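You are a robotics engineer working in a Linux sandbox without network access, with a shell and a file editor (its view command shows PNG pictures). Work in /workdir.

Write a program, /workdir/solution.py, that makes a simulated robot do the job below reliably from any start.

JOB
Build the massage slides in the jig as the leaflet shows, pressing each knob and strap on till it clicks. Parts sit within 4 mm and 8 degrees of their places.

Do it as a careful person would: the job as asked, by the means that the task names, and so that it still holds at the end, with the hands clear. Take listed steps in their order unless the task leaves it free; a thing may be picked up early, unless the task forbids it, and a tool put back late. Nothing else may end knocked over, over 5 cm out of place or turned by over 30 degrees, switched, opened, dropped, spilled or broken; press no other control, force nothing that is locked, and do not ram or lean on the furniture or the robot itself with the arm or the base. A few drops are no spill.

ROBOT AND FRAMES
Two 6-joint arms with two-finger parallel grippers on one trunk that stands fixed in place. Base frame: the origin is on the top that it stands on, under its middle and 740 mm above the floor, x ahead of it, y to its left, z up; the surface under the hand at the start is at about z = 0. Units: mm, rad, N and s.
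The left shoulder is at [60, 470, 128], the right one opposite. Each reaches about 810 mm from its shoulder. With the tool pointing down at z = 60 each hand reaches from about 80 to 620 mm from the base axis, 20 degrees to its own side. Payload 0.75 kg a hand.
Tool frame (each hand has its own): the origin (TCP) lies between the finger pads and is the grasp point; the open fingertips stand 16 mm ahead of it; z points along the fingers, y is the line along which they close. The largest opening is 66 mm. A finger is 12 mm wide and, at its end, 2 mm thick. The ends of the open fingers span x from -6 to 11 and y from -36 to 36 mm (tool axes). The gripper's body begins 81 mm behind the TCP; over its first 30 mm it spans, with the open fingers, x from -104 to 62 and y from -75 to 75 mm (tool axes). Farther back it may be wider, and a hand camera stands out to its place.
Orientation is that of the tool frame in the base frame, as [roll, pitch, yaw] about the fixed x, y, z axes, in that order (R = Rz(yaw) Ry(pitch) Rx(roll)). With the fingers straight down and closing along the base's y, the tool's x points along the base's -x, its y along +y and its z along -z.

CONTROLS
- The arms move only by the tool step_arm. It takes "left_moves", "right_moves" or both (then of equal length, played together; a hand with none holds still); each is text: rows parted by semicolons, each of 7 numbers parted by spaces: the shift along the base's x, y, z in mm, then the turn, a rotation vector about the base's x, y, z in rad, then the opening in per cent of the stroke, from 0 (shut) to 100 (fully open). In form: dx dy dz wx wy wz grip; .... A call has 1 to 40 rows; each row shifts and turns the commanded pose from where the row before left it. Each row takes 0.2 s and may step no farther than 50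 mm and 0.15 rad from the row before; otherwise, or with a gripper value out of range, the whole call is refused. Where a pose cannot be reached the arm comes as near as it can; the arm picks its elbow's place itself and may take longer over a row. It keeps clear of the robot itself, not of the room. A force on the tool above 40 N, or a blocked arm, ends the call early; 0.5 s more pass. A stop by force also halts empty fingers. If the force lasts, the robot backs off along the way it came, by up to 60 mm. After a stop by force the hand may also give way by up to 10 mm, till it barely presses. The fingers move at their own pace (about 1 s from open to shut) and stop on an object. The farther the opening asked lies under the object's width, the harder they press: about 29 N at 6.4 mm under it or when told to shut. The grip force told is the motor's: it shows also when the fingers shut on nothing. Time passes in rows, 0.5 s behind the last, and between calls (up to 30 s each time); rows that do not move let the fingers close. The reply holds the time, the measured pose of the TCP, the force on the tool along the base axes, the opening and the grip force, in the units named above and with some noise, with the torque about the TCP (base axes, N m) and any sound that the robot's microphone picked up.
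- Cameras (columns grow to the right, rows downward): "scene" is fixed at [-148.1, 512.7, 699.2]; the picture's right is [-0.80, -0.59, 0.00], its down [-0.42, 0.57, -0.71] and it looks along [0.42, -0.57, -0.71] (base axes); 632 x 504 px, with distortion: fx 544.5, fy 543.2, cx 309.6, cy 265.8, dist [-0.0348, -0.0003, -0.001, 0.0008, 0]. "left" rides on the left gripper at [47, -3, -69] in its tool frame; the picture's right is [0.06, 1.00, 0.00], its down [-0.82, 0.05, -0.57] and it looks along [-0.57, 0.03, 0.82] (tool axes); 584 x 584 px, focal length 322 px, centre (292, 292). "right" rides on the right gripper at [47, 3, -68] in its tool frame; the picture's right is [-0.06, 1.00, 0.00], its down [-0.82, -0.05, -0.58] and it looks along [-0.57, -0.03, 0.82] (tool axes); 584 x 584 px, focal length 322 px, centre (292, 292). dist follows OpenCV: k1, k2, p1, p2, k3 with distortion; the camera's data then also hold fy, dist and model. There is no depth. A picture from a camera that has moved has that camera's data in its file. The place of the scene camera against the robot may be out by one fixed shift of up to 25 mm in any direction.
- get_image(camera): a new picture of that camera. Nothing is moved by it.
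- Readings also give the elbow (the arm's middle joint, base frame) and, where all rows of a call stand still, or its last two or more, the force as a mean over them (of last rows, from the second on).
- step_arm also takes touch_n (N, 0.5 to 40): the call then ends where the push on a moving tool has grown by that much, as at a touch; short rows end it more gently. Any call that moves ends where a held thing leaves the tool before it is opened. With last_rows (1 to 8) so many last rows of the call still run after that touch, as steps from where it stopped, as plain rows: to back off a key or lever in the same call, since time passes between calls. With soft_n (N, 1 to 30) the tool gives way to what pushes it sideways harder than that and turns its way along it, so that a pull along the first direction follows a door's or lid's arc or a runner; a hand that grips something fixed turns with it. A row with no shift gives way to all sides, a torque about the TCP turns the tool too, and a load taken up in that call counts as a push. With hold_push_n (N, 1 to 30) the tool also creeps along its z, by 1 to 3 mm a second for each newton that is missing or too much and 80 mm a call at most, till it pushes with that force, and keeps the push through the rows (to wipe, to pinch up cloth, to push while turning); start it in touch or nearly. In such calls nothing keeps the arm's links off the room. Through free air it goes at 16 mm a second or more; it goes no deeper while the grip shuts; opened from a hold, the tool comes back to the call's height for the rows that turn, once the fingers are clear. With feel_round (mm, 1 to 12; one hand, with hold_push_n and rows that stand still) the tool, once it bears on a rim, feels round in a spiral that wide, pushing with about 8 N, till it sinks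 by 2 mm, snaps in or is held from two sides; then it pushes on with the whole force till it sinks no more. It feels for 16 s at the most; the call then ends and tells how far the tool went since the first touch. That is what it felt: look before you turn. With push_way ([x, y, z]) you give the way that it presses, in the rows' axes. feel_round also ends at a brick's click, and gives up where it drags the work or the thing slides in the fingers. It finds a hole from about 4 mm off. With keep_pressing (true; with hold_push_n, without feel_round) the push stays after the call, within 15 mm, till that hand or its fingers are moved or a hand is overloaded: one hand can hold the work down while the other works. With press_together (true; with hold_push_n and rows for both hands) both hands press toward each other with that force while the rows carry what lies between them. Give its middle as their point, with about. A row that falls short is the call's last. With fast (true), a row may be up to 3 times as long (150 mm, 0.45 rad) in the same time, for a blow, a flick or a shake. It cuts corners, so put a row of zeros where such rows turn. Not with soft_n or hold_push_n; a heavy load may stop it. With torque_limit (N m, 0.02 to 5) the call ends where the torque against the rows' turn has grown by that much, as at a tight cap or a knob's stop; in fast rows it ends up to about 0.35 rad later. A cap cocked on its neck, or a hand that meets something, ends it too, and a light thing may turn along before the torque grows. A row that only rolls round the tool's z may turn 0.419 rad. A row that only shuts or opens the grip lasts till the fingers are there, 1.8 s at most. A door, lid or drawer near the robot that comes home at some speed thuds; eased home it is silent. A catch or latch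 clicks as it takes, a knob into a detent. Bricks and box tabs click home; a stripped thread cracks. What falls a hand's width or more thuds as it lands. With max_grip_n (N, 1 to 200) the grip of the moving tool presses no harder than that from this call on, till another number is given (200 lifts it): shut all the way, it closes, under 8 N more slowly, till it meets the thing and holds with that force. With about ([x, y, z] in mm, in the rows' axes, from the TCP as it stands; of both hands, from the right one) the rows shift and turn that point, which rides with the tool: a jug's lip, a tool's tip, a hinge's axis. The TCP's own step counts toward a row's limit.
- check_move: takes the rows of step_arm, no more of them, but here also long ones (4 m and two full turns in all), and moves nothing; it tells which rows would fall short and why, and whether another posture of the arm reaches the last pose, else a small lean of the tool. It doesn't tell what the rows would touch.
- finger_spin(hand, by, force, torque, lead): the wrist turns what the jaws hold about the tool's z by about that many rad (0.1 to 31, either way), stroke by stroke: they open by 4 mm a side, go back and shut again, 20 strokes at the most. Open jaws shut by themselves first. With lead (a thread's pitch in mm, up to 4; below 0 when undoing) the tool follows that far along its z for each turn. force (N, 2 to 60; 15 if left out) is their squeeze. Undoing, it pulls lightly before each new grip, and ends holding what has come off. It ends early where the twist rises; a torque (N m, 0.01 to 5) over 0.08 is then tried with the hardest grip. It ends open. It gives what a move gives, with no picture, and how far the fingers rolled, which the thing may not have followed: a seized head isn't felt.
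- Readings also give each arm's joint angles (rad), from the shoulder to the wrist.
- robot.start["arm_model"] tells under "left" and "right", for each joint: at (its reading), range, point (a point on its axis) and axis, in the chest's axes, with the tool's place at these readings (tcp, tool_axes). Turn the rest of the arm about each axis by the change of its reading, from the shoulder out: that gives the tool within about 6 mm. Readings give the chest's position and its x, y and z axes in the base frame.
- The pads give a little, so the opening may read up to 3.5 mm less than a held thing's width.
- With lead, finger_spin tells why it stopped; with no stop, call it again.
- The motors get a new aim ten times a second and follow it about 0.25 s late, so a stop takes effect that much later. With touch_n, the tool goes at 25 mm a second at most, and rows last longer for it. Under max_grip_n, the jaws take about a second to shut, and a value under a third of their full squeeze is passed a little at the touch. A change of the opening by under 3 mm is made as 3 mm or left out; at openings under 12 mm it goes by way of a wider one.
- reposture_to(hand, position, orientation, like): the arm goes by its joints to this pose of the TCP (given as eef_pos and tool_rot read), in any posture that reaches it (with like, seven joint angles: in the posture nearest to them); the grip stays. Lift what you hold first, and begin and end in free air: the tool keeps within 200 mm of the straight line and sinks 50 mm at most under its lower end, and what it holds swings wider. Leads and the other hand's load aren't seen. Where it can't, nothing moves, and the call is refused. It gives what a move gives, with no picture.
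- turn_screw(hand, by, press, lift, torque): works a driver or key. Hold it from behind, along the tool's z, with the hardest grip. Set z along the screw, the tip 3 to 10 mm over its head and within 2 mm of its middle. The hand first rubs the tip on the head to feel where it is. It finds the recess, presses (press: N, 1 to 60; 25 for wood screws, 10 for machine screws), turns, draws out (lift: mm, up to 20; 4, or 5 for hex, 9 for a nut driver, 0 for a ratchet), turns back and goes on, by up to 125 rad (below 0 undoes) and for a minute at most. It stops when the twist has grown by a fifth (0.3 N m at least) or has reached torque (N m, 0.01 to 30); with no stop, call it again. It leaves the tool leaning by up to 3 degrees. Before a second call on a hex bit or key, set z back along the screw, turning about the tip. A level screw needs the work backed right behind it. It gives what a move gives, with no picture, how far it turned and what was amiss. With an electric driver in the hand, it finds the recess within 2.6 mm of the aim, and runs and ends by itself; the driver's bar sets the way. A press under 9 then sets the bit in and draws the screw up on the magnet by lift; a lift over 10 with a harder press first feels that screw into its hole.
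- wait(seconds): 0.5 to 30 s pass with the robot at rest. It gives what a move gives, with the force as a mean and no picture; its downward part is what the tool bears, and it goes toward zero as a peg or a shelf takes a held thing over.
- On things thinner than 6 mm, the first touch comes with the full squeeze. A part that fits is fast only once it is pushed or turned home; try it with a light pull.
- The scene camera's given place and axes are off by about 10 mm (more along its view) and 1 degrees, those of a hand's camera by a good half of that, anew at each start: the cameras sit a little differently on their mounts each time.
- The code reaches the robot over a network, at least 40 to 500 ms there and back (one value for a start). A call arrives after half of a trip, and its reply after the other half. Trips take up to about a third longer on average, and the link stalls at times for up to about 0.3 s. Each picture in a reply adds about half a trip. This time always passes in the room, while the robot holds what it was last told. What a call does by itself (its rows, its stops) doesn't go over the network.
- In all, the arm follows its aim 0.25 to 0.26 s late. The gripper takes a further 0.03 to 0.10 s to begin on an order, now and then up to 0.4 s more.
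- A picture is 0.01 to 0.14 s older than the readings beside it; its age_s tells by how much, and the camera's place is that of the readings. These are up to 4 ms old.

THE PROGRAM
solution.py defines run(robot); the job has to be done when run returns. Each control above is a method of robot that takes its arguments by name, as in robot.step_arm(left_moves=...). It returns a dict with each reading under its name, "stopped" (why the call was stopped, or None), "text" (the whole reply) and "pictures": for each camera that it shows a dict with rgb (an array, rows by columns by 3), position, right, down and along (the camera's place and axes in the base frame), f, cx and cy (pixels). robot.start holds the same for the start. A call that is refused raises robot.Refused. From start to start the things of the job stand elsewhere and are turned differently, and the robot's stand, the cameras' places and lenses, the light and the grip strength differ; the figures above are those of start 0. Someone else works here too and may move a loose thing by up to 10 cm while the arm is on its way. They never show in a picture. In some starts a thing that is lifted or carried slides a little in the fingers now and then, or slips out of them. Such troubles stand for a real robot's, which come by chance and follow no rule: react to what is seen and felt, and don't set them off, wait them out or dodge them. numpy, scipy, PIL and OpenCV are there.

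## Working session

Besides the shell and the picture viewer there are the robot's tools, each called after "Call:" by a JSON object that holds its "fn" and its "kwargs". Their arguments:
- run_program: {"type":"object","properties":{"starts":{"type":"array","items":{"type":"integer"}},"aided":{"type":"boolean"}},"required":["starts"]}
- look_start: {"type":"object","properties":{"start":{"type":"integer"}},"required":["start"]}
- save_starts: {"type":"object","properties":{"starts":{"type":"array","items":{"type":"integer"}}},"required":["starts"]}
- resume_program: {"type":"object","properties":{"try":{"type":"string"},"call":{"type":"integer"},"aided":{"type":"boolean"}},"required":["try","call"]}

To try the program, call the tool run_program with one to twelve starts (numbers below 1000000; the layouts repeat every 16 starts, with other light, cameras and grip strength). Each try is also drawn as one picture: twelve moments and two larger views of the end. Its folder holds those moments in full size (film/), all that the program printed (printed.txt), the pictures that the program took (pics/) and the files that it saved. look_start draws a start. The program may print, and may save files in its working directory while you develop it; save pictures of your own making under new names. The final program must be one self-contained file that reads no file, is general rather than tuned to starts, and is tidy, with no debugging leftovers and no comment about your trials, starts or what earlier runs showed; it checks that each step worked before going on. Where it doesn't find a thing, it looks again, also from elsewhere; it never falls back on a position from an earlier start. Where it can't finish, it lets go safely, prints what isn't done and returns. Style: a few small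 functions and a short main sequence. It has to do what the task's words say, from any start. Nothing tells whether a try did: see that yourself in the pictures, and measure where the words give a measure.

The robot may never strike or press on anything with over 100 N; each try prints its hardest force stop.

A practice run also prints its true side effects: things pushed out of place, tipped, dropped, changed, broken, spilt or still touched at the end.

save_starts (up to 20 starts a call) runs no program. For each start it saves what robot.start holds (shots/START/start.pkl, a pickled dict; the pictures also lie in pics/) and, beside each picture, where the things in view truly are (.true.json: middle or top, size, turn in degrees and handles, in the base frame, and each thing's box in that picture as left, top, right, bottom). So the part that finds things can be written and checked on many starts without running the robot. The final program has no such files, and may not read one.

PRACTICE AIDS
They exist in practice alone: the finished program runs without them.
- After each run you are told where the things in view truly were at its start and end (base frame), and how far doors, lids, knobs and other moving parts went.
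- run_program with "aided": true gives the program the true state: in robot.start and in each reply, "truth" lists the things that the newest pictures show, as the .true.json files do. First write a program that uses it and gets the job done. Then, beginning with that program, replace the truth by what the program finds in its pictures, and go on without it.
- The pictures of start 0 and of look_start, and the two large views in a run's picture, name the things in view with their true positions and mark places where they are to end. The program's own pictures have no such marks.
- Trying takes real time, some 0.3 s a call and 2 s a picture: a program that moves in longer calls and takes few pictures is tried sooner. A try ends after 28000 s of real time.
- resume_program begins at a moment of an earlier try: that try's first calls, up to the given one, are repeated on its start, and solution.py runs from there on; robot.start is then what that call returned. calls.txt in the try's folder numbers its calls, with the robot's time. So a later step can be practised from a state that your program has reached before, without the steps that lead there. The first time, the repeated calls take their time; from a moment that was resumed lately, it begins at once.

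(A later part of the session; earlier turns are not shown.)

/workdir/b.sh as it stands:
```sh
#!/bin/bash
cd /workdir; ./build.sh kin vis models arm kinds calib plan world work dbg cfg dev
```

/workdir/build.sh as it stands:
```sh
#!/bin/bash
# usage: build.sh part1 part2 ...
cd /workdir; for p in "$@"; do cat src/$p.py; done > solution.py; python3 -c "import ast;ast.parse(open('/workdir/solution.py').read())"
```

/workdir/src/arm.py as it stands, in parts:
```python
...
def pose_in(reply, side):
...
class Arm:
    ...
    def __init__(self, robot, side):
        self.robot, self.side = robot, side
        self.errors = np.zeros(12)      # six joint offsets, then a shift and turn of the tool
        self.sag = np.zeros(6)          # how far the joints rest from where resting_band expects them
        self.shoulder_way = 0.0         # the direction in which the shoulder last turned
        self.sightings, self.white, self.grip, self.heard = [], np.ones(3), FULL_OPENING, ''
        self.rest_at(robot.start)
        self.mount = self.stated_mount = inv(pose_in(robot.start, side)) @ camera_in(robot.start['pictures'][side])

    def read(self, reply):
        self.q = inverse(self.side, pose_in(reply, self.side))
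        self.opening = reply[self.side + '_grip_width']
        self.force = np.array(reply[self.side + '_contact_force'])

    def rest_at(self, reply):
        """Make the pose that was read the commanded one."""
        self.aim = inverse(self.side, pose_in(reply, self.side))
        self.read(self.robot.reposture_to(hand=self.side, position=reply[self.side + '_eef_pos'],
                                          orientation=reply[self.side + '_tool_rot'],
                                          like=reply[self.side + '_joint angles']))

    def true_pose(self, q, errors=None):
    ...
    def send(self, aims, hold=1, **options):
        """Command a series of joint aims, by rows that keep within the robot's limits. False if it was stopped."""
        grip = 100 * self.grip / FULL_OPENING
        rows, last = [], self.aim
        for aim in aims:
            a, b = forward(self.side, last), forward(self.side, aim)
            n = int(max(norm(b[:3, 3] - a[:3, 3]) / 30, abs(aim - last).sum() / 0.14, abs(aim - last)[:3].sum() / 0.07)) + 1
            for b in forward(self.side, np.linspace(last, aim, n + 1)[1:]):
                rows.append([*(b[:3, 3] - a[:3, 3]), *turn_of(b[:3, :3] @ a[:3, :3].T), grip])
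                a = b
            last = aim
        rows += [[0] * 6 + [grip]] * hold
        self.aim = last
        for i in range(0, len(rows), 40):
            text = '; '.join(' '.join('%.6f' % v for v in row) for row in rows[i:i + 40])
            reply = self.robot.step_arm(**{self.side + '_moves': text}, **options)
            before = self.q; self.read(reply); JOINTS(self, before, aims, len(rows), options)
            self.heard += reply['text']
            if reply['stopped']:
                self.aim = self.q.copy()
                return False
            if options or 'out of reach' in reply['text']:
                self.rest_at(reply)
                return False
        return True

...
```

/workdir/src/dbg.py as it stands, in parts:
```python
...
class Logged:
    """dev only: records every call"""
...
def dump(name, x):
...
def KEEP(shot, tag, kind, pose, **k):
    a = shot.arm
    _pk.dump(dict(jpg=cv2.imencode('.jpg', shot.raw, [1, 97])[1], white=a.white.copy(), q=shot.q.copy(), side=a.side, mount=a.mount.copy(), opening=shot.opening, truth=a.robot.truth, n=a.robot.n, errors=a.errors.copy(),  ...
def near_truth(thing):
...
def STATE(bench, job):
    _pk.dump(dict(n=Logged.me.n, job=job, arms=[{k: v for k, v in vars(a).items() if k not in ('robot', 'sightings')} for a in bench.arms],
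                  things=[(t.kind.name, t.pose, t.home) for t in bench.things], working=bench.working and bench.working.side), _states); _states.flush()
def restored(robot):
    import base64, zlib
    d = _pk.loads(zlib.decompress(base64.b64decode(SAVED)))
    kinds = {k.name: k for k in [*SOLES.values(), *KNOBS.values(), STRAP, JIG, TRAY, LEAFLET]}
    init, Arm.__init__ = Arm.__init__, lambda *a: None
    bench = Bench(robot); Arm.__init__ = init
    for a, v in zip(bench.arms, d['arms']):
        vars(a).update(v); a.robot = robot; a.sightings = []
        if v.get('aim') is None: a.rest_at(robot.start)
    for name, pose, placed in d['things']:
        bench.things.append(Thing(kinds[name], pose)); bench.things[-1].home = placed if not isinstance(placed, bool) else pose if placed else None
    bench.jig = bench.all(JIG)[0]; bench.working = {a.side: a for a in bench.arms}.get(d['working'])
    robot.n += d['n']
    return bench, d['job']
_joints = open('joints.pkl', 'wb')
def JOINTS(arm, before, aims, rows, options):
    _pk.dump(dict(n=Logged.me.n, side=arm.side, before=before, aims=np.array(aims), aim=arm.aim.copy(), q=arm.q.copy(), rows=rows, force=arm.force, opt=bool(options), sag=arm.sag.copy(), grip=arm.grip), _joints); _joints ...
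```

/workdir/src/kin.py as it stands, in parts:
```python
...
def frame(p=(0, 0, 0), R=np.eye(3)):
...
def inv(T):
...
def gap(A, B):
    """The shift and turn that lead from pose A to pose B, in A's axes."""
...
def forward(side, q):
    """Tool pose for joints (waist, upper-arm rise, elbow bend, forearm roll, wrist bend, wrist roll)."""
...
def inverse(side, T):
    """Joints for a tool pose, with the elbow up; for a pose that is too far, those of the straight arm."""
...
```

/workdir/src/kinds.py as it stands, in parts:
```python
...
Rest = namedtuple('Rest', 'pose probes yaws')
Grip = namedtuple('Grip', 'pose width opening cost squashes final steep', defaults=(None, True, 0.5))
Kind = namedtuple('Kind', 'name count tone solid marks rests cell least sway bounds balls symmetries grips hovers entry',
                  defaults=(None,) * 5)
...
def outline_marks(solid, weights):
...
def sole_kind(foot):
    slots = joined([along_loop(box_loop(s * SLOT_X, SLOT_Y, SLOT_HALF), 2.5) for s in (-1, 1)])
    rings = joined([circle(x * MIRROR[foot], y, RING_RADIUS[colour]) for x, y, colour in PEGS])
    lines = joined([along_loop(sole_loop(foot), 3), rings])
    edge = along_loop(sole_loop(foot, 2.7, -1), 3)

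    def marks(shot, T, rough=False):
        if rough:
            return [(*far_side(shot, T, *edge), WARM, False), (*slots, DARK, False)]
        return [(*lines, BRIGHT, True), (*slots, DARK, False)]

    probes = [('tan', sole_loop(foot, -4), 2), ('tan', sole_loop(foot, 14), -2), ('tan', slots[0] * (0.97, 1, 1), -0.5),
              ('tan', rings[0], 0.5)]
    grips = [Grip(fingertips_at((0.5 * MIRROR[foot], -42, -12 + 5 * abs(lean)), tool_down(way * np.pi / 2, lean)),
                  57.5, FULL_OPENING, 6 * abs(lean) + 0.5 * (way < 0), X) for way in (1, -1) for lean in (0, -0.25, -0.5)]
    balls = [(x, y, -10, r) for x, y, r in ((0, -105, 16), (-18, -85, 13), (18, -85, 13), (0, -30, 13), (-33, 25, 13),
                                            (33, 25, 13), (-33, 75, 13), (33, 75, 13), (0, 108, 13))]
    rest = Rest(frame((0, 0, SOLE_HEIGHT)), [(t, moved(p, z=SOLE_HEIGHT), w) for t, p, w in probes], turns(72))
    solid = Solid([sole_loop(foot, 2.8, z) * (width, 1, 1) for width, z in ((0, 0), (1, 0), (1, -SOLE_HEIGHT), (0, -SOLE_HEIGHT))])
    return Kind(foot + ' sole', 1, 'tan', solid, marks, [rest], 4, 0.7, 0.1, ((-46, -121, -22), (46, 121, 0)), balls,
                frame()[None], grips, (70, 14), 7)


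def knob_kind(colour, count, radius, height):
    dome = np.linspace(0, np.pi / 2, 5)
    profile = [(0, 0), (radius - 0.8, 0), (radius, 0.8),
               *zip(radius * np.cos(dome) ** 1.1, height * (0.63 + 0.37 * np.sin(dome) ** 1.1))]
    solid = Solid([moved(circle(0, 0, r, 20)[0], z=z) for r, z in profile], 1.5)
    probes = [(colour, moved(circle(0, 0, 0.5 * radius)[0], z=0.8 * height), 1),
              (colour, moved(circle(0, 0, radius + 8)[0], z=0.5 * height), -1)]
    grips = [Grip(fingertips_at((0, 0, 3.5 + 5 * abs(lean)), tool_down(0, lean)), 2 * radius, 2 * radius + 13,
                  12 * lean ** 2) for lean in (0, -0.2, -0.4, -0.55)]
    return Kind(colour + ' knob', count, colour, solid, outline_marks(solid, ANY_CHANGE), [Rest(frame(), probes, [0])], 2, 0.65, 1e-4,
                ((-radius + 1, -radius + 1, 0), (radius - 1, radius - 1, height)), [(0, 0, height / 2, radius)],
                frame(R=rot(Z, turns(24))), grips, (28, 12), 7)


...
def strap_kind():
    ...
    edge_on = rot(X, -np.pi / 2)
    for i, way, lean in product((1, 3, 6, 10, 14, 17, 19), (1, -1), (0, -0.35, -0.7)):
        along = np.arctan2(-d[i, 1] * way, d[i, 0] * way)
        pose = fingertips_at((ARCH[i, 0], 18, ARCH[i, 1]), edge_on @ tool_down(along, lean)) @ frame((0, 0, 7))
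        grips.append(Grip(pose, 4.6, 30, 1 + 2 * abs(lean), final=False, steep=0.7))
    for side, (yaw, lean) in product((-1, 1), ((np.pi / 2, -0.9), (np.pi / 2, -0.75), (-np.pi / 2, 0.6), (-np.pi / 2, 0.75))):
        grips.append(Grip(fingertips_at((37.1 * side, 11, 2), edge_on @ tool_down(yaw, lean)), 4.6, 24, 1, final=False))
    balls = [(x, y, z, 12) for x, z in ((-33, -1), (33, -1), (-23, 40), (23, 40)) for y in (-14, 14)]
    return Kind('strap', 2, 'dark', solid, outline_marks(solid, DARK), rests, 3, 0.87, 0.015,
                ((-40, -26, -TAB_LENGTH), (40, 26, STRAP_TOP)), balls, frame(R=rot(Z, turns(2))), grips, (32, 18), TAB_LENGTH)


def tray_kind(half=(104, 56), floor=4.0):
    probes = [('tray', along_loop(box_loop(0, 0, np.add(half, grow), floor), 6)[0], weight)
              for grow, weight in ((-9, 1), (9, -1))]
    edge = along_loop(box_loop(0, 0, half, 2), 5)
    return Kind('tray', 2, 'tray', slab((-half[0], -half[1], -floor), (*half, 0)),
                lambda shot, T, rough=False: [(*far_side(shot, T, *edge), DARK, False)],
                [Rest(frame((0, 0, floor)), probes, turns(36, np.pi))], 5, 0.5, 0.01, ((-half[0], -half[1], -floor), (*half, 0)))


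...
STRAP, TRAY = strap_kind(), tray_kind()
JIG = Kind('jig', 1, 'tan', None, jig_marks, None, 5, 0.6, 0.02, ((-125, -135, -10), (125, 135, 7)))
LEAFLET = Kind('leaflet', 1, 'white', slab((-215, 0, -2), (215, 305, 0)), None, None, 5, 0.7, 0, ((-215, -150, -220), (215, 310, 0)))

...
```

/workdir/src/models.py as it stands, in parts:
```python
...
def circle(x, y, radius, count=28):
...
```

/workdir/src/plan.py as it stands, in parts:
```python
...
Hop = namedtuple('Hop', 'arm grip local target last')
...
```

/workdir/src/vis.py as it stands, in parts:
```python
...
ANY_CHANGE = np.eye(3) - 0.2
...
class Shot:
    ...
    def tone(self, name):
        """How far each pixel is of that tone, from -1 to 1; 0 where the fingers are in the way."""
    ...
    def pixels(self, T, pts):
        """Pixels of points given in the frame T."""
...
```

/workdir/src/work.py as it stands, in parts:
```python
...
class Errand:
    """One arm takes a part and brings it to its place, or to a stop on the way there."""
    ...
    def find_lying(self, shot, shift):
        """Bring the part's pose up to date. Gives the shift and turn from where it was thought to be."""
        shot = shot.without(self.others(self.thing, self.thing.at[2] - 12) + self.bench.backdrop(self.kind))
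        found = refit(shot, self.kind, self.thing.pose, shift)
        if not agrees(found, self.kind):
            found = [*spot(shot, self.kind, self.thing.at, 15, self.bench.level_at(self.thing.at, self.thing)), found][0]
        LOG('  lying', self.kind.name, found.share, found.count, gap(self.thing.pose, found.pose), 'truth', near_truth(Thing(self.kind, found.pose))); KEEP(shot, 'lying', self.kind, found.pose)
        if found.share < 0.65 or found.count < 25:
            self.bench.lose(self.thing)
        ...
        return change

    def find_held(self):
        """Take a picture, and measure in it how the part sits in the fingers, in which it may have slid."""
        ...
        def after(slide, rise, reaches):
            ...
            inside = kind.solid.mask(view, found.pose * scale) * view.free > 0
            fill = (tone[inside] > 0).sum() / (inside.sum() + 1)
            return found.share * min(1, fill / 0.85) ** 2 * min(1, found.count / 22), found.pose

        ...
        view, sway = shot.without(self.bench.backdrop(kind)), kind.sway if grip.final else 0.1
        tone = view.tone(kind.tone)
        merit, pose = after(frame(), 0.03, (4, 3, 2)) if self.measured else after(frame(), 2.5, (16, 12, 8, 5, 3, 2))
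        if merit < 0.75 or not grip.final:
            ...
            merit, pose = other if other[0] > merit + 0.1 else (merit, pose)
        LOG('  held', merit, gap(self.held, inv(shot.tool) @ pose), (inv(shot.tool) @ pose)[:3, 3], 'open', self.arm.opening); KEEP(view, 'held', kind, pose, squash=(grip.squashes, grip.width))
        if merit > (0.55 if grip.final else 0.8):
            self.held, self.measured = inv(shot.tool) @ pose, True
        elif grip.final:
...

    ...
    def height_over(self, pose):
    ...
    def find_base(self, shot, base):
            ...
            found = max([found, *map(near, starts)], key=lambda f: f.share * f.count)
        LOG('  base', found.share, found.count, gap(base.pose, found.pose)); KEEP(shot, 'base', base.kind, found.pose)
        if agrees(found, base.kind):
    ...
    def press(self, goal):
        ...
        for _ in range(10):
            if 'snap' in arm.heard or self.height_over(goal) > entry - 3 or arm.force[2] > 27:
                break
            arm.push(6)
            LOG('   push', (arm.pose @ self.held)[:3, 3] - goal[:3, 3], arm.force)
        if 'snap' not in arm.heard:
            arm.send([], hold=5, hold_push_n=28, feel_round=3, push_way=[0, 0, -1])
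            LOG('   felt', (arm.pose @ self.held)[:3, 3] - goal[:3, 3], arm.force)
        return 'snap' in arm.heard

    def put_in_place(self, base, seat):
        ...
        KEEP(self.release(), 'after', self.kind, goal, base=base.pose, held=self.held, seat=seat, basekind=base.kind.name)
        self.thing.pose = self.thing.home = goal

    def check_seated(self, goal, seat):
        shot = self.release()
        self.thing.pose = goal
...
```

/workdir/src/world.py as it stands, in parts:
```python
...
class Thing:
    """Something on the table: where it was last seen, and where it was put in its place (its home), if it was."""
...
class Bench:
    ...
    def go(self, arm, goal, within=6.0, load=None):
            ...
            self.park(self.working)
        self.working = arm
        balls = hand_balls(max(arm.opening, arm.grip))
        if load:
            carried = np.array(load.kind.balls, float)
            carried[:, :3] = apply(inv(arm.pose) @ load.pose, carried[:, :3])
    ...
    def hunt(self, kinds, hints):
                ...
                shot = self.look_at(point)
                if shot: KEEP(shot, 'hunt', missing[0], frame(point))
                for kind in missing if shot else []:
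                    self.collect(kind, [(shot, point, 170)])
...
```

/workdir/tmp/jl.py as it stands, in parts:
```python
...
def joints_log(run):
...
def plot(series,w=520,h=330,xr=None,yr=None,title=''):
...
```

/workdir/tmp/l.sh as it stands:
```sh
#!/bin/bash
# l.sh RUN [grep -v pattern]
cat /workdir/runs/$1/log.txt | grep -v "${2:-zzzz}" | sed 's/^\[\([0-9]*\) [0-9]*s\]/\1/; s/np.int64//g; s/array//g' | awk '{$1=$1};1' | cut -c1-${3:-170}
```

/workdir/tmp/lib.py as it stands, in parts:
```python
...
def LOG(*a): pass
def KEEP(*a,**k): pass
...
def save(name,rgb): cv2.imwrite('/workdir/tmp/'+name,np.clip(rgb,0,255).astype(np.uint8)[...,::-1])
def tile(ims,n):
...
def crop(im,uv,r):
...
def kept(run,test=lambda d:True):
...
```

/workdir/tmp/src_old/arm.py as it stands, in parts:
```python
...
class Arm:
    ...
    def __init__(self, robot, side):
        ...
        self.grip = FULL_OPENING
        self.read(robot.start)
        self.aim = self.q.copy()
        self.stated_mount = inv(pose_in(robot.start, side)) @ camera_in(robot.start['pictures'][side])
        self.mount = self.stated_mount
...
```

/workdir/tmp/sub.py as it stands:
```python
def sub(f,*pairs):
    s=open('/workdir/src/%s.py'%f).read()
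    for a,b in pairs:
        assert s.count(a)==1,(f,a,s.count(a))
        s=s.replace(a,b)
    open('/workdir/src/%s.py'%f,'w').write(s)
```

View /workdir/tmp/m.png

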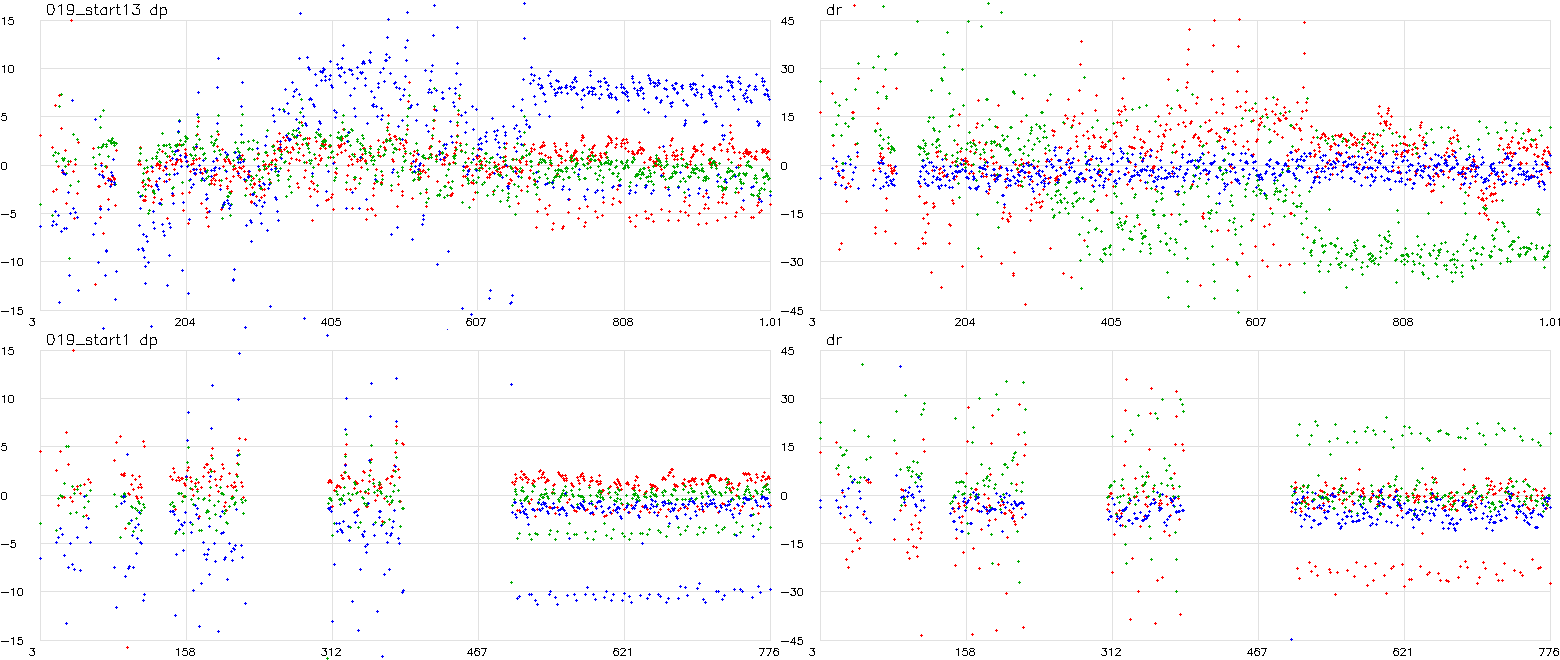

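```bash
cd /workdir/tmp
for s in 13 1 6 14; do for c in red green white; do echo -n "$s $c: "; grep -h "lying $c" ../runs/019_start$s/log.txt | awk '{printf "%s ", $6}' | cut -c1-100; echo; done; done; ./l.sh 019_start1 "down\|push" | awk '$1>=440 && $1<=462'; grep -h "joints allow" -r ../runs/*/printed.txt ../runs/01[0-4]*/log.txt | head -3; python3 v.py 019_start1 446 448 449 450 451 452 453 454 455 456 457 458 459 460 -s
```

```text
13 red: 0.72 0.7 0.68 0.88 0.77 0.69 0.77 

13 green: 0.75 0.76 0.75 0.71 0.75 0.82 0.89 0.81 0.86 0.89 

13 white: 0.98 1.0 0.98 0.95 1.0 1.0 0.96 1.0 1.0 0.93 1.0 0.94 1.0 0.98 

1 red: 0.93 0.86 0.89 0.69 0.79 0.81 

1 green: 0.88 0.86 0.92 0.76 0.83 0.0 0.83 0.81 

1 white: 1.0 1.0 1.0 1.0 1.0 1.0 1.0 1.0 1.0 1.0 1.0 1.0 1.0 1.0 

6 red: 0.77 0.7 0.82 0.82 0.77 0.74 

6 green: 1.0 0.99 0.94 0.88 0.88 0.85 

6 white: 1.0 1.0 1.0 0.98 1.0 1.0 0.98 1.0 1.0 1.0 1.0 1.0 1.0 1.0 

14 red: 0.93 0.91 0.85 0.93 0.89 0.85 

14 green: 0.86 0.89 0.85 0.83 0.89 0.82 

14 white: 1.0 1.0 1.0 1.0 1.0 1.0 1.0 1.0 1.0 1.0 1.0 1.0 1.0 1.0 

444 DONE 12 green knob
444 plan green knob 0 cost 0.06 0.22 grip ((0), (0)) to 1 [361.45 18.55 30.79] -89.7
446 lying green knob 0.0 0 [ 0. 0. 0. -0. 0. -0.] truth (([-47. , -0.19, -0.29]), 0)
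446 TROUBLE the green knob is not where it was
446 hunt ['green knob'] [289. 149.19 0. ]
448 found green knob [241. 145.62 11.29] 0.72 52 truth (([ 1. , 3.38, -0.29]), 0)
448 plan green knob 0 cost 0.04 0.22 grip ((0), (0)) to 1 [361.45 18.55 30.79] -89.7
450 lying green knob 0.83 62 [-0.6 0.08 -0.01 0. -0. 0. ] truth (([ 1.6 , 3.3 , -0.27]), 0)
453 gripped 17.9 [ 0.4 -1.3 10.1] [ 0.6 -0.9 1.13 0. -0. 0. ]
455 held 0.86 [-0.19 0. -0.64 0. -0. -0. ] [ 2.18 -0.08 19.35] open 17.9
457 slid? 0.58 0.57
457 held 0.58 [ 0.4 -0.35 0. 0. -0. -0. ] [ 1.68 0.09 19.35] open 17.9
457 base 0.93 196 [-2.05 -1.74 0.34 0. 0. 0.01]
460 slid? 0.54 0.57
460 held 0.54 [ 0.1 0.17 0. 0. -0. -0. ] [ 1.77 0.27 19.35] open 17.9
460 TROUBLE the green knob does not sit well in the fingers
left joints allow a turn about the tool's z of: [3.665, -2.269]
right joints allow a turn about the tool's z of: [2.094, -3.84]
right joints allow a turn about the tool's z of: [2.269, -3.84]
```

View /workdir/tmp/m.png

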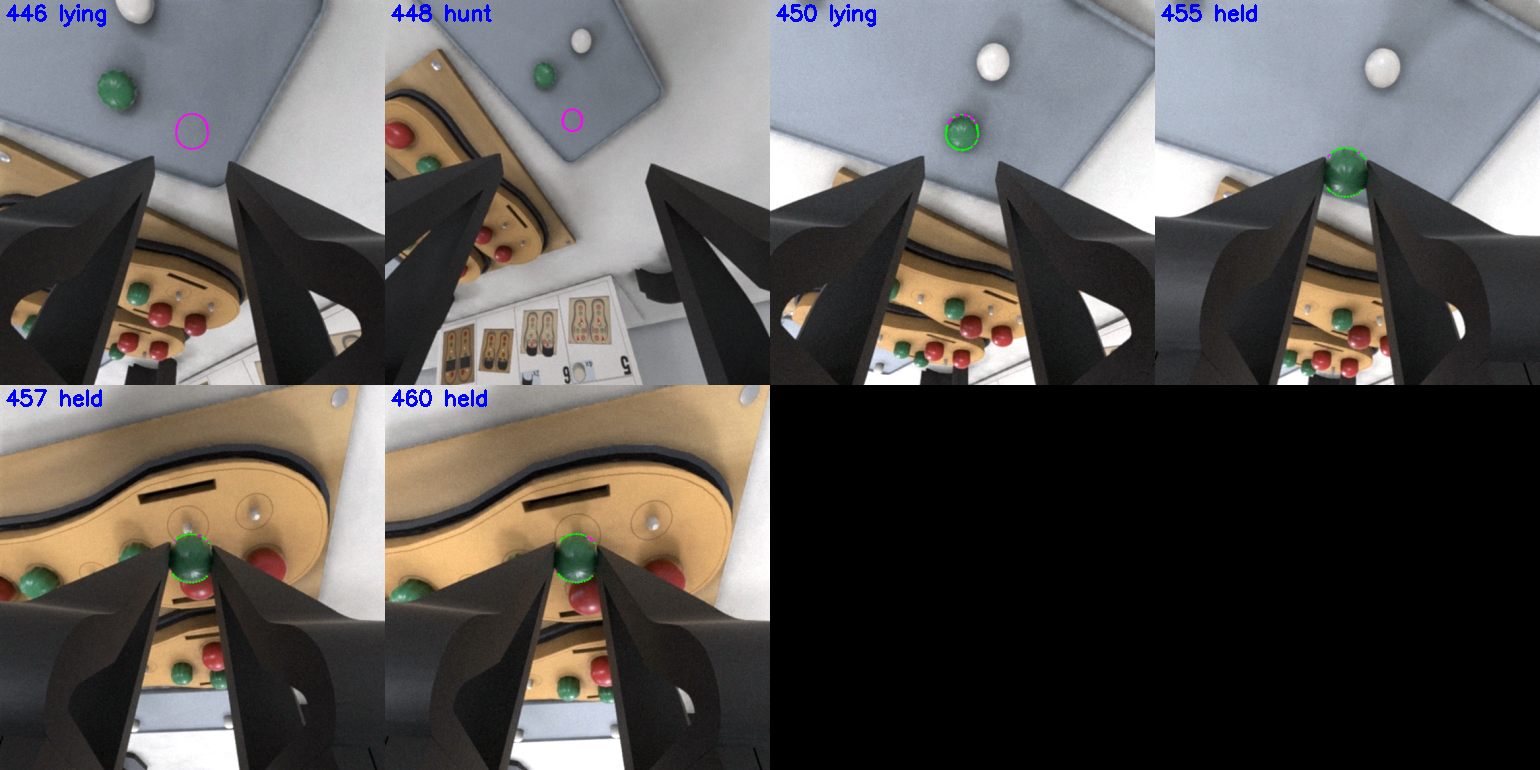

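```bash
cd /workdir/tmp; cat > ev3.py <<'E'
from lib import *
ims=[]
for run in ('019_start13','019_start1','019_start6','019_start14','018_start0','018_start5'):
    for kn in ('red knob','green knob'):
        S=kept(run,lambda d:d['tag']=='lying' and d['kind']==kn)[:2]
        for s in S:
            k=5; im=cv2.resize(s.rgb.clip(0,255).astype(np.uint8),None,fx=k,fy=k,interpolation=cv2.INTER_CUBIC)
            m=s.kind.marks(s,s.T)[0]
            for u in (s.pixels(s.T,m[0][::3])+.5)*k-.5: cv2.circle(im,tuple((u*4).round().astype(int).tolist()),4,(255,255,0),-1,cv2.LINE_AA,2)
            ims.append(crop(im,s.pixels(s.T,(0,0,7))*k,100*2))
save('m.png',tile([cv2.resize(i,None,fx=.62,fy=.62,interpolation=cv2.INTER_AREA) for i in ims],6))
E
python3 ev3.py
```

```text
(no output)
```

View /workdir/tmp/m.png

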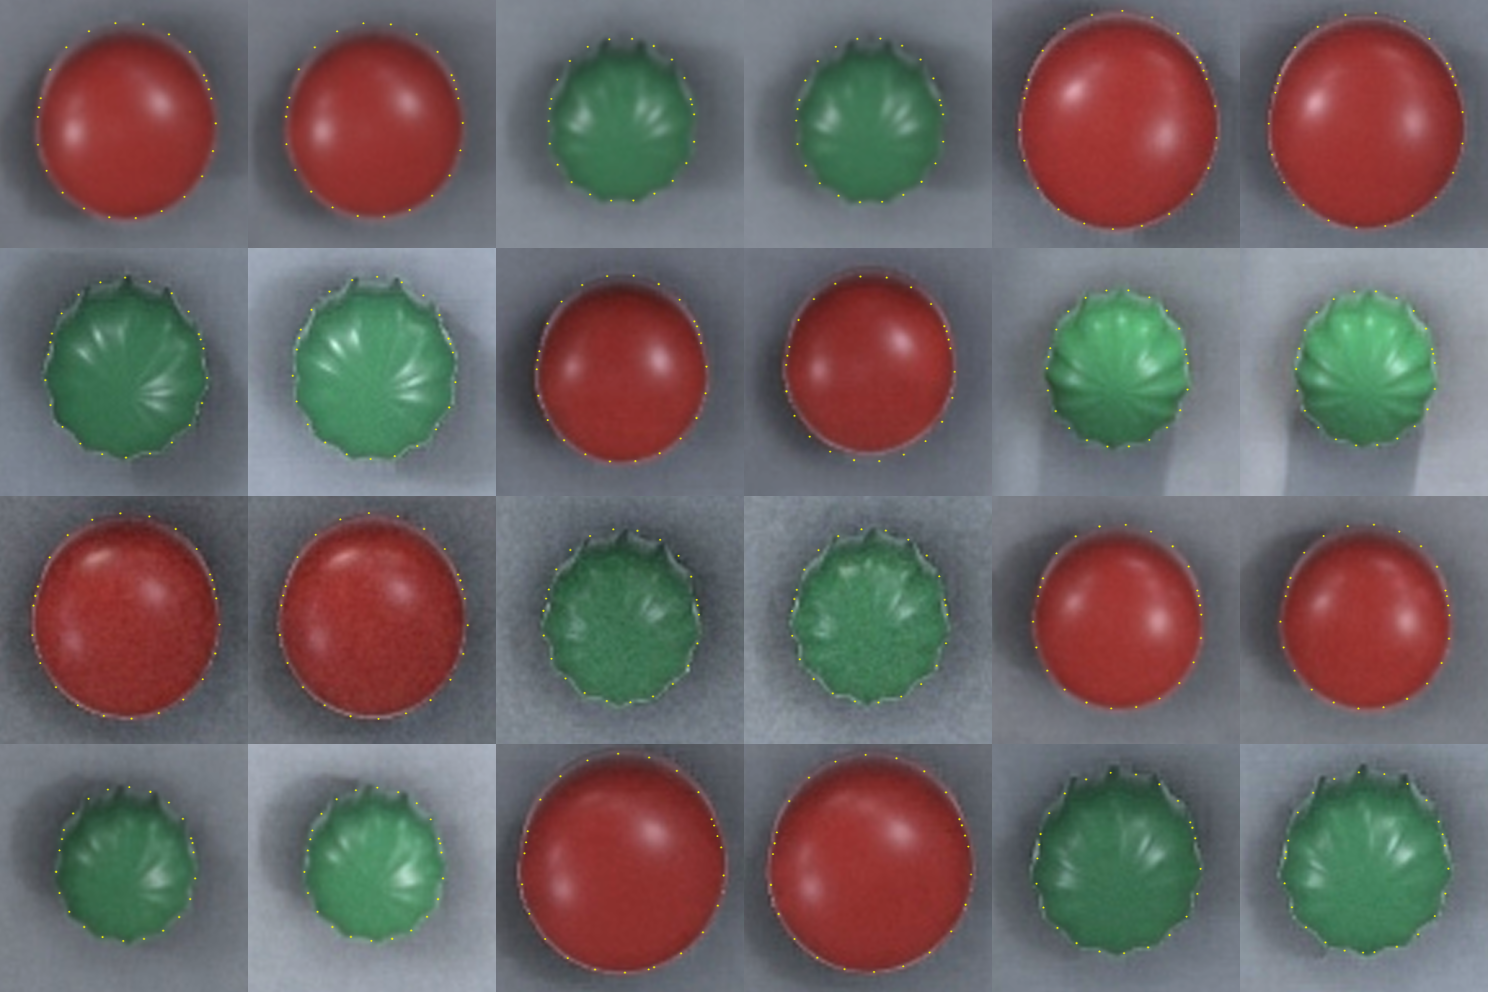

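```bash
cd /workdir/tmp; python3 - <<'E'
from jl import *
for run in ('019_start13','019_start1','019_start6','019_start14'):
    D=joints_log(run)
    for i,d in enumerate(D):
        if d['opt']:
            print(run)
            for e in D[i-2:i+6]: print('  ',e['n'],e['rows'],e['opt'],forward(e['side'],e['q'])[:3,3],forward(e['side'],e['aim'])[:3,3],e['force'],(e['q']-e['aim'])*1000)
E
grep -h -B3 -A3 "pop" ../runs/018*/log.txt | cut -c1-200; grep -h "commanded" ../runs/01*/log.txt | sed 's/.*said//' | cut -c1-420 | sort | uniq | head -5
```

```text
019_start13
   314 2 False [ 367.5 -163.4   58.2] [ 367.41 -164.73   56.2 ] [-1.8 -0.5  5.4] [-0.9  -0.81 -8.82  7.04  8.99 -0.16]
   315 2 False [ 367.  -163.4   56.7] [ 367.4  -164.7    53.71] [-1.5 -0.8  7.5] [ -0.43  -0.68 -12.24   7.88  16.57  -3.98]
   316 5 True [ 368.4 -161.1   46.9] [ 367.4  -164.7    53.71] [-2.2 -2.2 -1.9] [  0.74  -7.24  13.35   7.53 -41.6   -3.06]
   318 2 False [ 368.5 -161.2   47.1] [ 369.41 -161.04   49.56] [1.2 1.9 0.2] [ 0.64 -5.73 -0.18  1.53  1.77  5.77]
   319 4 False [ 369.5 -162.5   47.5] [ 369.41 -161.04   49.56] [1.7 0.6 0.4] [-2.19 -4.27  0.73 -0.66  1.92 -3.07]
   320 5 False [ 369.1 -164.5  102.6] [ 370.96 -162.62  117.29] [ 0.6 -1.  -5.1] [  1.23 -27.31   9.62  -2.84  -3.07   6.1 ]
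   322 35 False [301.5  45.7  78.4] [301.45  45.49  78.86] [ -7.5 -15.7  -2.7] [  3.14   7.27  15.6   -8.77 -13.97   3.4 ]
   324 3 False [302.5  45.8  53.2] [302.05  43.9   47.4 ] [0.7 3.7 2.4] [ 3.46  9.79 -0.61 -7.99 -4.94  4.93]
[272 336s]    down 0.0 [ 0.11 -0.18  6.24] [-7.5 12.8  4.5]
[273 339s]    said: ['the left tool went since the first touch: [2.1, -1.7, -8.1]', 'heard: snap', 'stopped in row 5 (left hand): it sank and bears again, or is held from two sides; the commanded pose
[273 339s]    felt [ 2.3  -2.73 -2.81] [-2.2  3.7  0.2]
[275 341s]    said: ['heard: pop']
[276 342s]    said: ['heard: snap']
[279 344s] DONE 6 red knob
[279 344s]   plan red knob 0 cost 2.01 2.2 grip (np.int64(0), np.int64(2)) to 1 [402.51 -68.43  30.3 ] -91.68
--
[181 268s]    down 2.5 [1.94 1.48 6.43] [-2.1  1.6 14.9]
[182 271s]    said: ['the right tool went since the first touch: [-3.0, -1.2, -13.1]', 'heard: snap', 'stopped in row 5 (right hand): it sank and bears again, or is held from two sides; the commanded 
[182 271s]    felt [-0.38  0.33 -6.98] [-1.8 -1.3  6.5]
[184 273s]    said: ['heard: pop']
[185 274s]    said: ['heard: snap']
[187 276s] DONE 3 red knob
[187 276s]   plan red knob 0 cost 0.7 0.03 grip (np.int64(1), np.int64(0)) to 1 [ 410.65 -332.5    35.48] -89.5
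--
[262 333s]    down 2.5 [1.39 1.61 7.05] [-0.4  2.5 16.6]
[263 337s]    said: ['the right tool went since the first touch: [-5.1, -1.1, -8.2]', 'heard: snap', 'stopped in row 5 (right hand): it sank and bears again, or is held from two sides; the commanded p
[263 337s]    felt [-3.04  0.47 -1.38] [-2.1 -1.9  4. ]
[265 339s]    said: ['heard: pop']
[266 341s]    said: ['heard: snap']
[268 342s] DONE 6 red knob
[268 342s]   plan red knob 0 cost 0.13 0.02 grip (np.int64(1), np.int64(0)) to 1 [ 408.23 -253.47   30.85] -89.28
: ['the left tool went since the first touch: [-0.8, 0.9, -11.0]', 'heard: snap', 'stopped in row 5 (left hand): it sank and bears again, or is held from two sides; the commanded pose is now the measured one']
: ['the left tool went since the first touch: [-1.8, 1.8, -7.6]', 'heard: snap', 'stopped in row 5 (left hand): it sank and bears again, or is held from two sides; the commanded pose is now the measured one']
: ['the left tool went since the first touch: [0.5, 0.0, -1.8]', 'heard: snap', 'stopped in row 5 (left hand): it sank and bears again, or is held from two sides; the commanded pose is now the measured one']
: ['the left tool went since the first touch: [0.8, -0.7, -1.0]', 'heard: snap', 'stopped in row 5 (left hand): it sank and bears again, or is held from two sides; the commanded pose is now the measured one']
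: ['the left tool went since the first touch: [2.1, -1.7, -8.1]', 'heard: snap', 'stopped in row 5 (left hand): it sank and bears again, or is held from two sides; the commanded pose is now the measured one']
```

```bash
cd /workdir/tmp; python3 - <<'E'
from sub import sub
sub('kinds',
 ("'name count tone solid","'name count solid"),
 ("1, 'tan', solid, marks, [rest]","1, solid, marks, [rest]"),
 ("count, colour, solid, outline_marks(solid, ANY_CHANGE), [Rest(frame(), probes, [0])], 2, 0.65, 1e-4,","count, solid, outline_marks(solid, ANY_CHANGE), [Rest(frame(), probes, [0])], 2, 0.55, 1e-4,"),
 ("2, 'dark', solid","2, solid"),("2, 'tray', slab","2, slab"),("1, 'tan', None","1, None"),("1, 'white', slab","1, slab"))
sub('work',
 ("""            fill = (tone[inside] > 0).sum() / (inside.sum() + 1)
            return found.share * min(1, fill / 0.85) ** 2 * min(1, found.count / 22), found.pose""",
  """            fill = likely[inside].sum() / (inside.sum() + 1)
            return found.share * min(1, fill / 0.9) ** 3 * min(1, found.count / 22), found.pose"""),
 ("        tone = view.tone(kind.tone)\n","        likely = (view.tone('tan') > 0) == kind.name.endswith('sole')\n"),
 ("found.share < 0.65 or found.count < 25","found.share < min(0.65, self.kind.least) or found.count < 25"),
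 ("""found.pose))); KEEP(shot, 'lying'""","""found.pose)))
        KEEP(shot, 'lying'"""),
 ("""self.arm.opening); KEEP(view""","""self.arm.opening)
        KEEP(view"""),
 ("""found.pose)); KEEP(shot, 'base'""","""found.pose))
        KEEP(shot, 'base'"""),
 ("""            if 'snap' in arm.heard or self.height_over(goal) > entry - 3 or arm.force[2] > 27:
""","""            if arm.clicked or arm.force[2] > (12 if self.height_over(goal) > entry - 2.5 else 27):
"""),
 ("""        if 'snap' not in arm.heard:
            arm.send([], hold=5, hold_push_n=28, feel_round=3, push_way=[0, 0, -1])
            LOG('   felt', (arm.pose @ self.held)[:3, 3] - goal[:3, 3], arm.force)
        return 'snap' in arm.heard
""","""        for force in (19, 28):
            if not arm.clicked:
                arm.send([], hold=5, hold_push_n=force, feel_round=3, push_way=[0, 0, -1])
                LOG('   felt', force, (arm.pose @ self.held)[:3, 3] - goal[:3, 3], arm.force)
        return arm.clicked
"""),
 ("""        self.thing.pose = self.thing.home = goal

""","""        self.thing.pose = self.thing.home = goal
        LOG('  still clicked', self.arm.clicked)

"""),
)
sub('arm',
 ("before = self.q; self.read(reply); JOINTS(self, before, aims, len(rows), options)\n","JOINTS(self, reply, aims, len(rows), options)\n            self.read(reply)\n"),
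 ("""            if reply['stopped']:
                self.aim = self.q.copy()
                return False
            if options or 'out of reach' in reply['text']:
                self.rest_at(reply)
                return False
""","""            if reply['stopped'] or options or 'out of reach' in reply['text']:
                self.aim, self.adrift = self.q.copy(), True
                if not reply['stopped']:
                    self.take_aim()
                return False
"""),
 ("""        self.rest_at(robot.start)
""","""        self.read(robot.start)
        self.take_aim()
"""),
 ("""    def read(self, reply):
        self.q =""","""    def read(self, reply):
        self.reply = reply
        self.q ="""),
 ('''    def rest_at(self, reply):
        """Make the pose that was read the commanded one."""
        self.aim = inverse(self.side, pose_in(reply, self.side))
        self.read(self.robot.reposture_to(hand=self.side, position=reply[self.side + '_eef_pos'],
                                          orientation=reply[self.side + '_tool_rot'],
                                          like=reply[self.side + '_joint angles']))
''','''    def take_aim(self):
        """Make the pose that was last read the commanded one, which is not known at the start and after a stop."""
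        self.aim, self.sag, self.adrift = self.q.copy(), np.zeros(6), False
        position, orientation, like = (self.reply[self.side + key] for key in ('_eef_pos', '_tool_rot', '_joint angles'))
        self.read(self.robot.reposture_to(hand=self.side, position=position, orientation=orientation, like=like))

    @property
    def clicked(self):
        return self.heard.rfind('snap') > self.heard.rfind('pop')
'''),
 ("""        self.sag = np.zeros(6)          # how far the joints rest from where resting_band expects them
""",""),
)
sub('world',
 ("""        self.working = arm
        balls =""","""        self.working = arm
        if arm.adrift:
            arm.take_aim()
        balls ="""),
 ("                if shot: KEEP(shot, 'hunt', missing[0], frame(point))\n","                KEEP(shot, 'hunt', missing[0], frame(point))\n"))
sub('dbg',
 ("    a = shot.arm\n","    if shot is None: return\n    a = shot.arm\n"),
 ("if k not in ('robot', 'sightings')","if k not in ('robot', 'sightings', 'reply')"),
 ("        if v.get('aim') is None: a.rest_at(robot.start)\n","        a.reply = robot.start; a.adrift = v.get('adrift', False)\n"),
 ("""def JOINTS(arm, before, aims, rows, options):
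    _pk.dump(dict(n=Logged.me.n, side=arm.side, before=before, aims=np.array(aims), aim=arm.aim.copy(), q=arm.q.copy(), rows=rows, force=arm.force,""",
 """def JOINTS(arm, reply, aims, rows, options):
    _pk.dump(dict(n=Logged.me.n, side=arm.side, before=arm.q.copy(), aims=np.array(aims), aim=arm.aim.copy(), q=inverse(arm.side, pose_in(reply, arm.side)), rows=rows, force=np.array(reply[arm.side + '_contact_force']), moment=reply[arm.side + '_moment'], opening=reply[arm.side + '_grip_width'],"""))
E
grep -n "heard" ../runs/01[2-4]*/log.txt | head -3; grep -n "pop" /workdir/start0/* -r | head; cat > ev4.py <<'E'
from lib import *
class FakeArm: pass
def replay(s,held,measured):
    e=Errand.__new__(Errand); e.kind=s.kind; e.held=held; e.measured=measured; e.thing=Thing(s.kind,s.T)
    a=FakeArm(); a.look=lambda:s.masked; a.grip=0; a.opening=s.opening; e.arm=a
    sq=s.d['squash']; e.hop=Hop(a,Grip(None,sq[1],0,0,sq[0],sq[1]>5),None,None,None)
    e.bench=FakeArm(); e.bench.backdrop=lambda k:[]
    import lib; out=[]; lib.LOG=lambda *a:out.append(a)
    try: e.find_held()
    except Trouble as t: pass
    return [o for o in out if 'held' in o[0]][0][1],len(out)>1,gap(held,e.held)
if __name__=='__main__':
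  for run in sys.argv[1:]:
    R={}
    for s in kept(run,lambda d:d['tag']=='held'):
        m,multi,g=replay(s,inv(s.tool)@s.T,True); R.setdefault(s.kind.name,[]).append('%.2f%s'%(m,'*' if multi else ''))
    print(run)
    for k,v in R.items(): print('  ',k,' '.join(v))
E
time python3 ev4.py 019_start13 019_start1 019_start6 019_start14 018_start0 018_start5
```

```text
../runs/012_start9/log.txt:53:[127]    said: None ['heard: snap']
../runs/012_start9/log.txt:97:[211]    said: stopped in row 5 (right hand): it sank and bears again, or is held from two sides; the commanded pose is now the measured one ['the right tool went since the first touch: [-2.7, 1.2, -1.3]', 'heard: snap', 'stopped in row 5 (right hand): it sank and bears again, or is held from two sides; the commanded pose is now the measured one']
019_start13
   right sole 0.89 0.90 0.90
   left sole 0.94 0.91 0.85 0.87 0.84
   red knob 0.86 0.98* 0.80 0.84 0.93 0.90 0.77 0.93* 0.97* 0.86 0.95* 0.81 1.00 0.93* 0.95* 0.94 0.99* 0.99*
   green knob 0.89 0.80 0.86 0.91 0.88 0.88 0.94 0.76 0.76 0.89 0.92 0.81 0.81 0.82 0.82 0.91 0.89 0.81 0.92 0.77 0.83 1.00 0.89 0.75 1.00 0.86 0.83 1.00 0.89 0.86
   white knob 1.00 0.95 1.00 0.95 1.00 0.95 1.00 1.00 1.00 1.00 1.00 0.96 0.91 1.00
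019_start1
   right sole 0.90 0.93 0.92
   left sole 0.89 0.92 0.89
   red knob 0.91 0.84 0.94 0.98 0.86 0.84 0.98 0.87 0.84 0.87 0.79 0.84 0.98 0.81 0.81 0.98 0.94 0.91
   green knob 0.89* 0.84 0.84 0.76 0.84 0.84 0.86 0.81 0.84 0.81 0.83 0.80 0.86 0.83 0.75 0.91 0.94 0.88 0.86 0.85 0.82
   white knob 1.00 1.00 1.00 1.00 1.00 1.00 1.00 1.00 1.00 1.00 1.00 1.00 1.00 1.00
019_start6
   right sole 0.90 0.91 0.91
   left sole 0.92 0.89 0.95 0.92 0.92
   red knob 0.80 0.90 0.96 0.81 0.94 0.97 0.98 0.95 0.95 0.95 0.83 1.00 0.98 0.90 0.94 0.96 0.96 0.94
   green knob 0.97 1.00 1.00 0.97 0.94 0.97 0.94 0.97 0.97 0.97 0.88 0.97 0.97 0.94 0.97 0.97 0.86 0.88
   white knob 1.00 1.00 1.00 1.00 1.00 1.00 1.00 1.00 1.00 1.00 1.00 1.00 1.00 1.00
019_start14
   right sole 0.91 0.91 0.91
   left sole 0.89 0.89 0.91 0.92 0.92
   red knob 0.96 0.96 0.98 1.00 0.91 0.87 1.00 0.92 0.88 1.00 0.94 0.95 0.98 0.91 0.89 0.96 0.97 0.89
   green knob 0.78 0.86 0.92 0.75 0.83 0.94 0.92* 0.75 0.94 0.88 0.91 0.85 0.94 0.94 0.97 0.95 0.78 1.00
   white knob 0.92 1.00 1.00 1.00 1.00 1.00 1.00 1.00 1.00 1.00 1.00 1.00 1.00 1.00
018_start0
   right sole 0.99 1.00 0.99
   left sole 0.88 0.91 0.91
   red knob 0.84 0.77 0.81 0.95 0.86 0.90* 0.91 0.95 0.94 0.89 1.00 1.00 1.00 0.86 0.82 1.00 1.00 0.99
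   green knob 0.91 0.89 0.86 0.91 0.77 0.89 0.94 0.94 0.89 0.97 0.97 0.84 0.94 0.91 0.94 0.94 0.94 1.00
   white knob 1.00 1.00 0.88 1.00 1.00 1.00 0.93 0.96 1.00 1.00 1.00 1.00
   strap 1.00* 1.00* 1.00* 1.00* 1.00 0.94 0.96 1.00* 1.00* 0.92* 1.00* 1.00 0.94 1.00 1.00 0.99
018_start5
   right sole 0.99 1.00 1.00
   left sole 0.85 0.84 0.84
   red knob 0.98 0.77 0.85 1.00 0.81 0.82 0.88 0.84 0.79 1.00 0.82 0.90 1.00 0.85 0.84 1.00 0.84 0.83
   green knob 0.82 0.88 0.91 0.84 0.90 0.84* 0.87 0.90 0.93 0.90 1.00 0.94 0.90 0.91 0.91 0.82 0.97 0.94 0.84* 0.94 0.91 1.00 0.97 0.97 0.91 0.79* 0.87 0.90 0.97 0.97 0.94 0.88 0.82* 0.91 0.90* 1.00 0.94 0.88 0.91 0.77* 0.76 0.93 0.90 0.90 0.97 0.91 0.85 0.94 0.84 0.88* 0.84 0.84 0.83 0.90 0.97 0.94 0.88* 0.90 0.93 0.90 0.93 0.97 0.85 0.76
   white knob 1.00 1.00 0.97 1.00 1.00 1.00 1.00 1.00 0.98 0.96 1.00 0.93
   strap 0.81* 0.71* 0.95* 0.53* 0.90* 0.51* 1.00 0.98 0.96 1.00* 0.97* 0.94* 0.77* 1.00 1.00 1.00
real	0m35.571s
user	0m31.706s
sys	0m1.771s
```

```bash
cd /workdir/tmp; python3 - <<'E'
from sub import sub
sub('work',("if merit < 0.75 or not grip.final:","if merit < 0.68 or not grip.final:"))
E
cat > sum.py <<'E'
import sys,glob,re
for d in sorted(glob.glob('/workdir/runs/%s_*'%sys.argv[1]),key=lambda p:int(p.split('start')[-1])):
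    L=open(d+'/log.txt').read().split('\n'); job=0; ev=[]
    for l in L:
        m=re.match(r'\[(\d+) (\d+)s\]\s*(.*)',l)
        if not m: continue
        n,t,x=m.groups()
        if x.startswith('DONE'): job=int(x.split()[1])+1
        elif x.startswith('TROUBLE'): ev.append('%s/j%d %s'%(n,job,x[12:].replace(' does not sit well in the fingers',' SIT').replace(' is not where it was',' GONE')))
        elif x.startswith('felt'): ev.append('%s/j%d felt'%(n,job))
        elif x.startswith('still clicked False'): ev.append('%s/j%d UNCLICKED'%(n,job))
        elif x.startswith('said'):
            for w in ('pop','thud','out of reach','force on','blocked','left the','crack'):
                if w in x: ev.append('%s/j%d <%s>'%(n,job,w))
    print(d.split('/')[-1],'jobs',job,'calls',n,t+'s','|',' | '.join(ev)[:int(sys.argv[2]) if len(sys.argv)>2 else 700])
E
cd ..; ./b.sh
```

```text
(no output)
```

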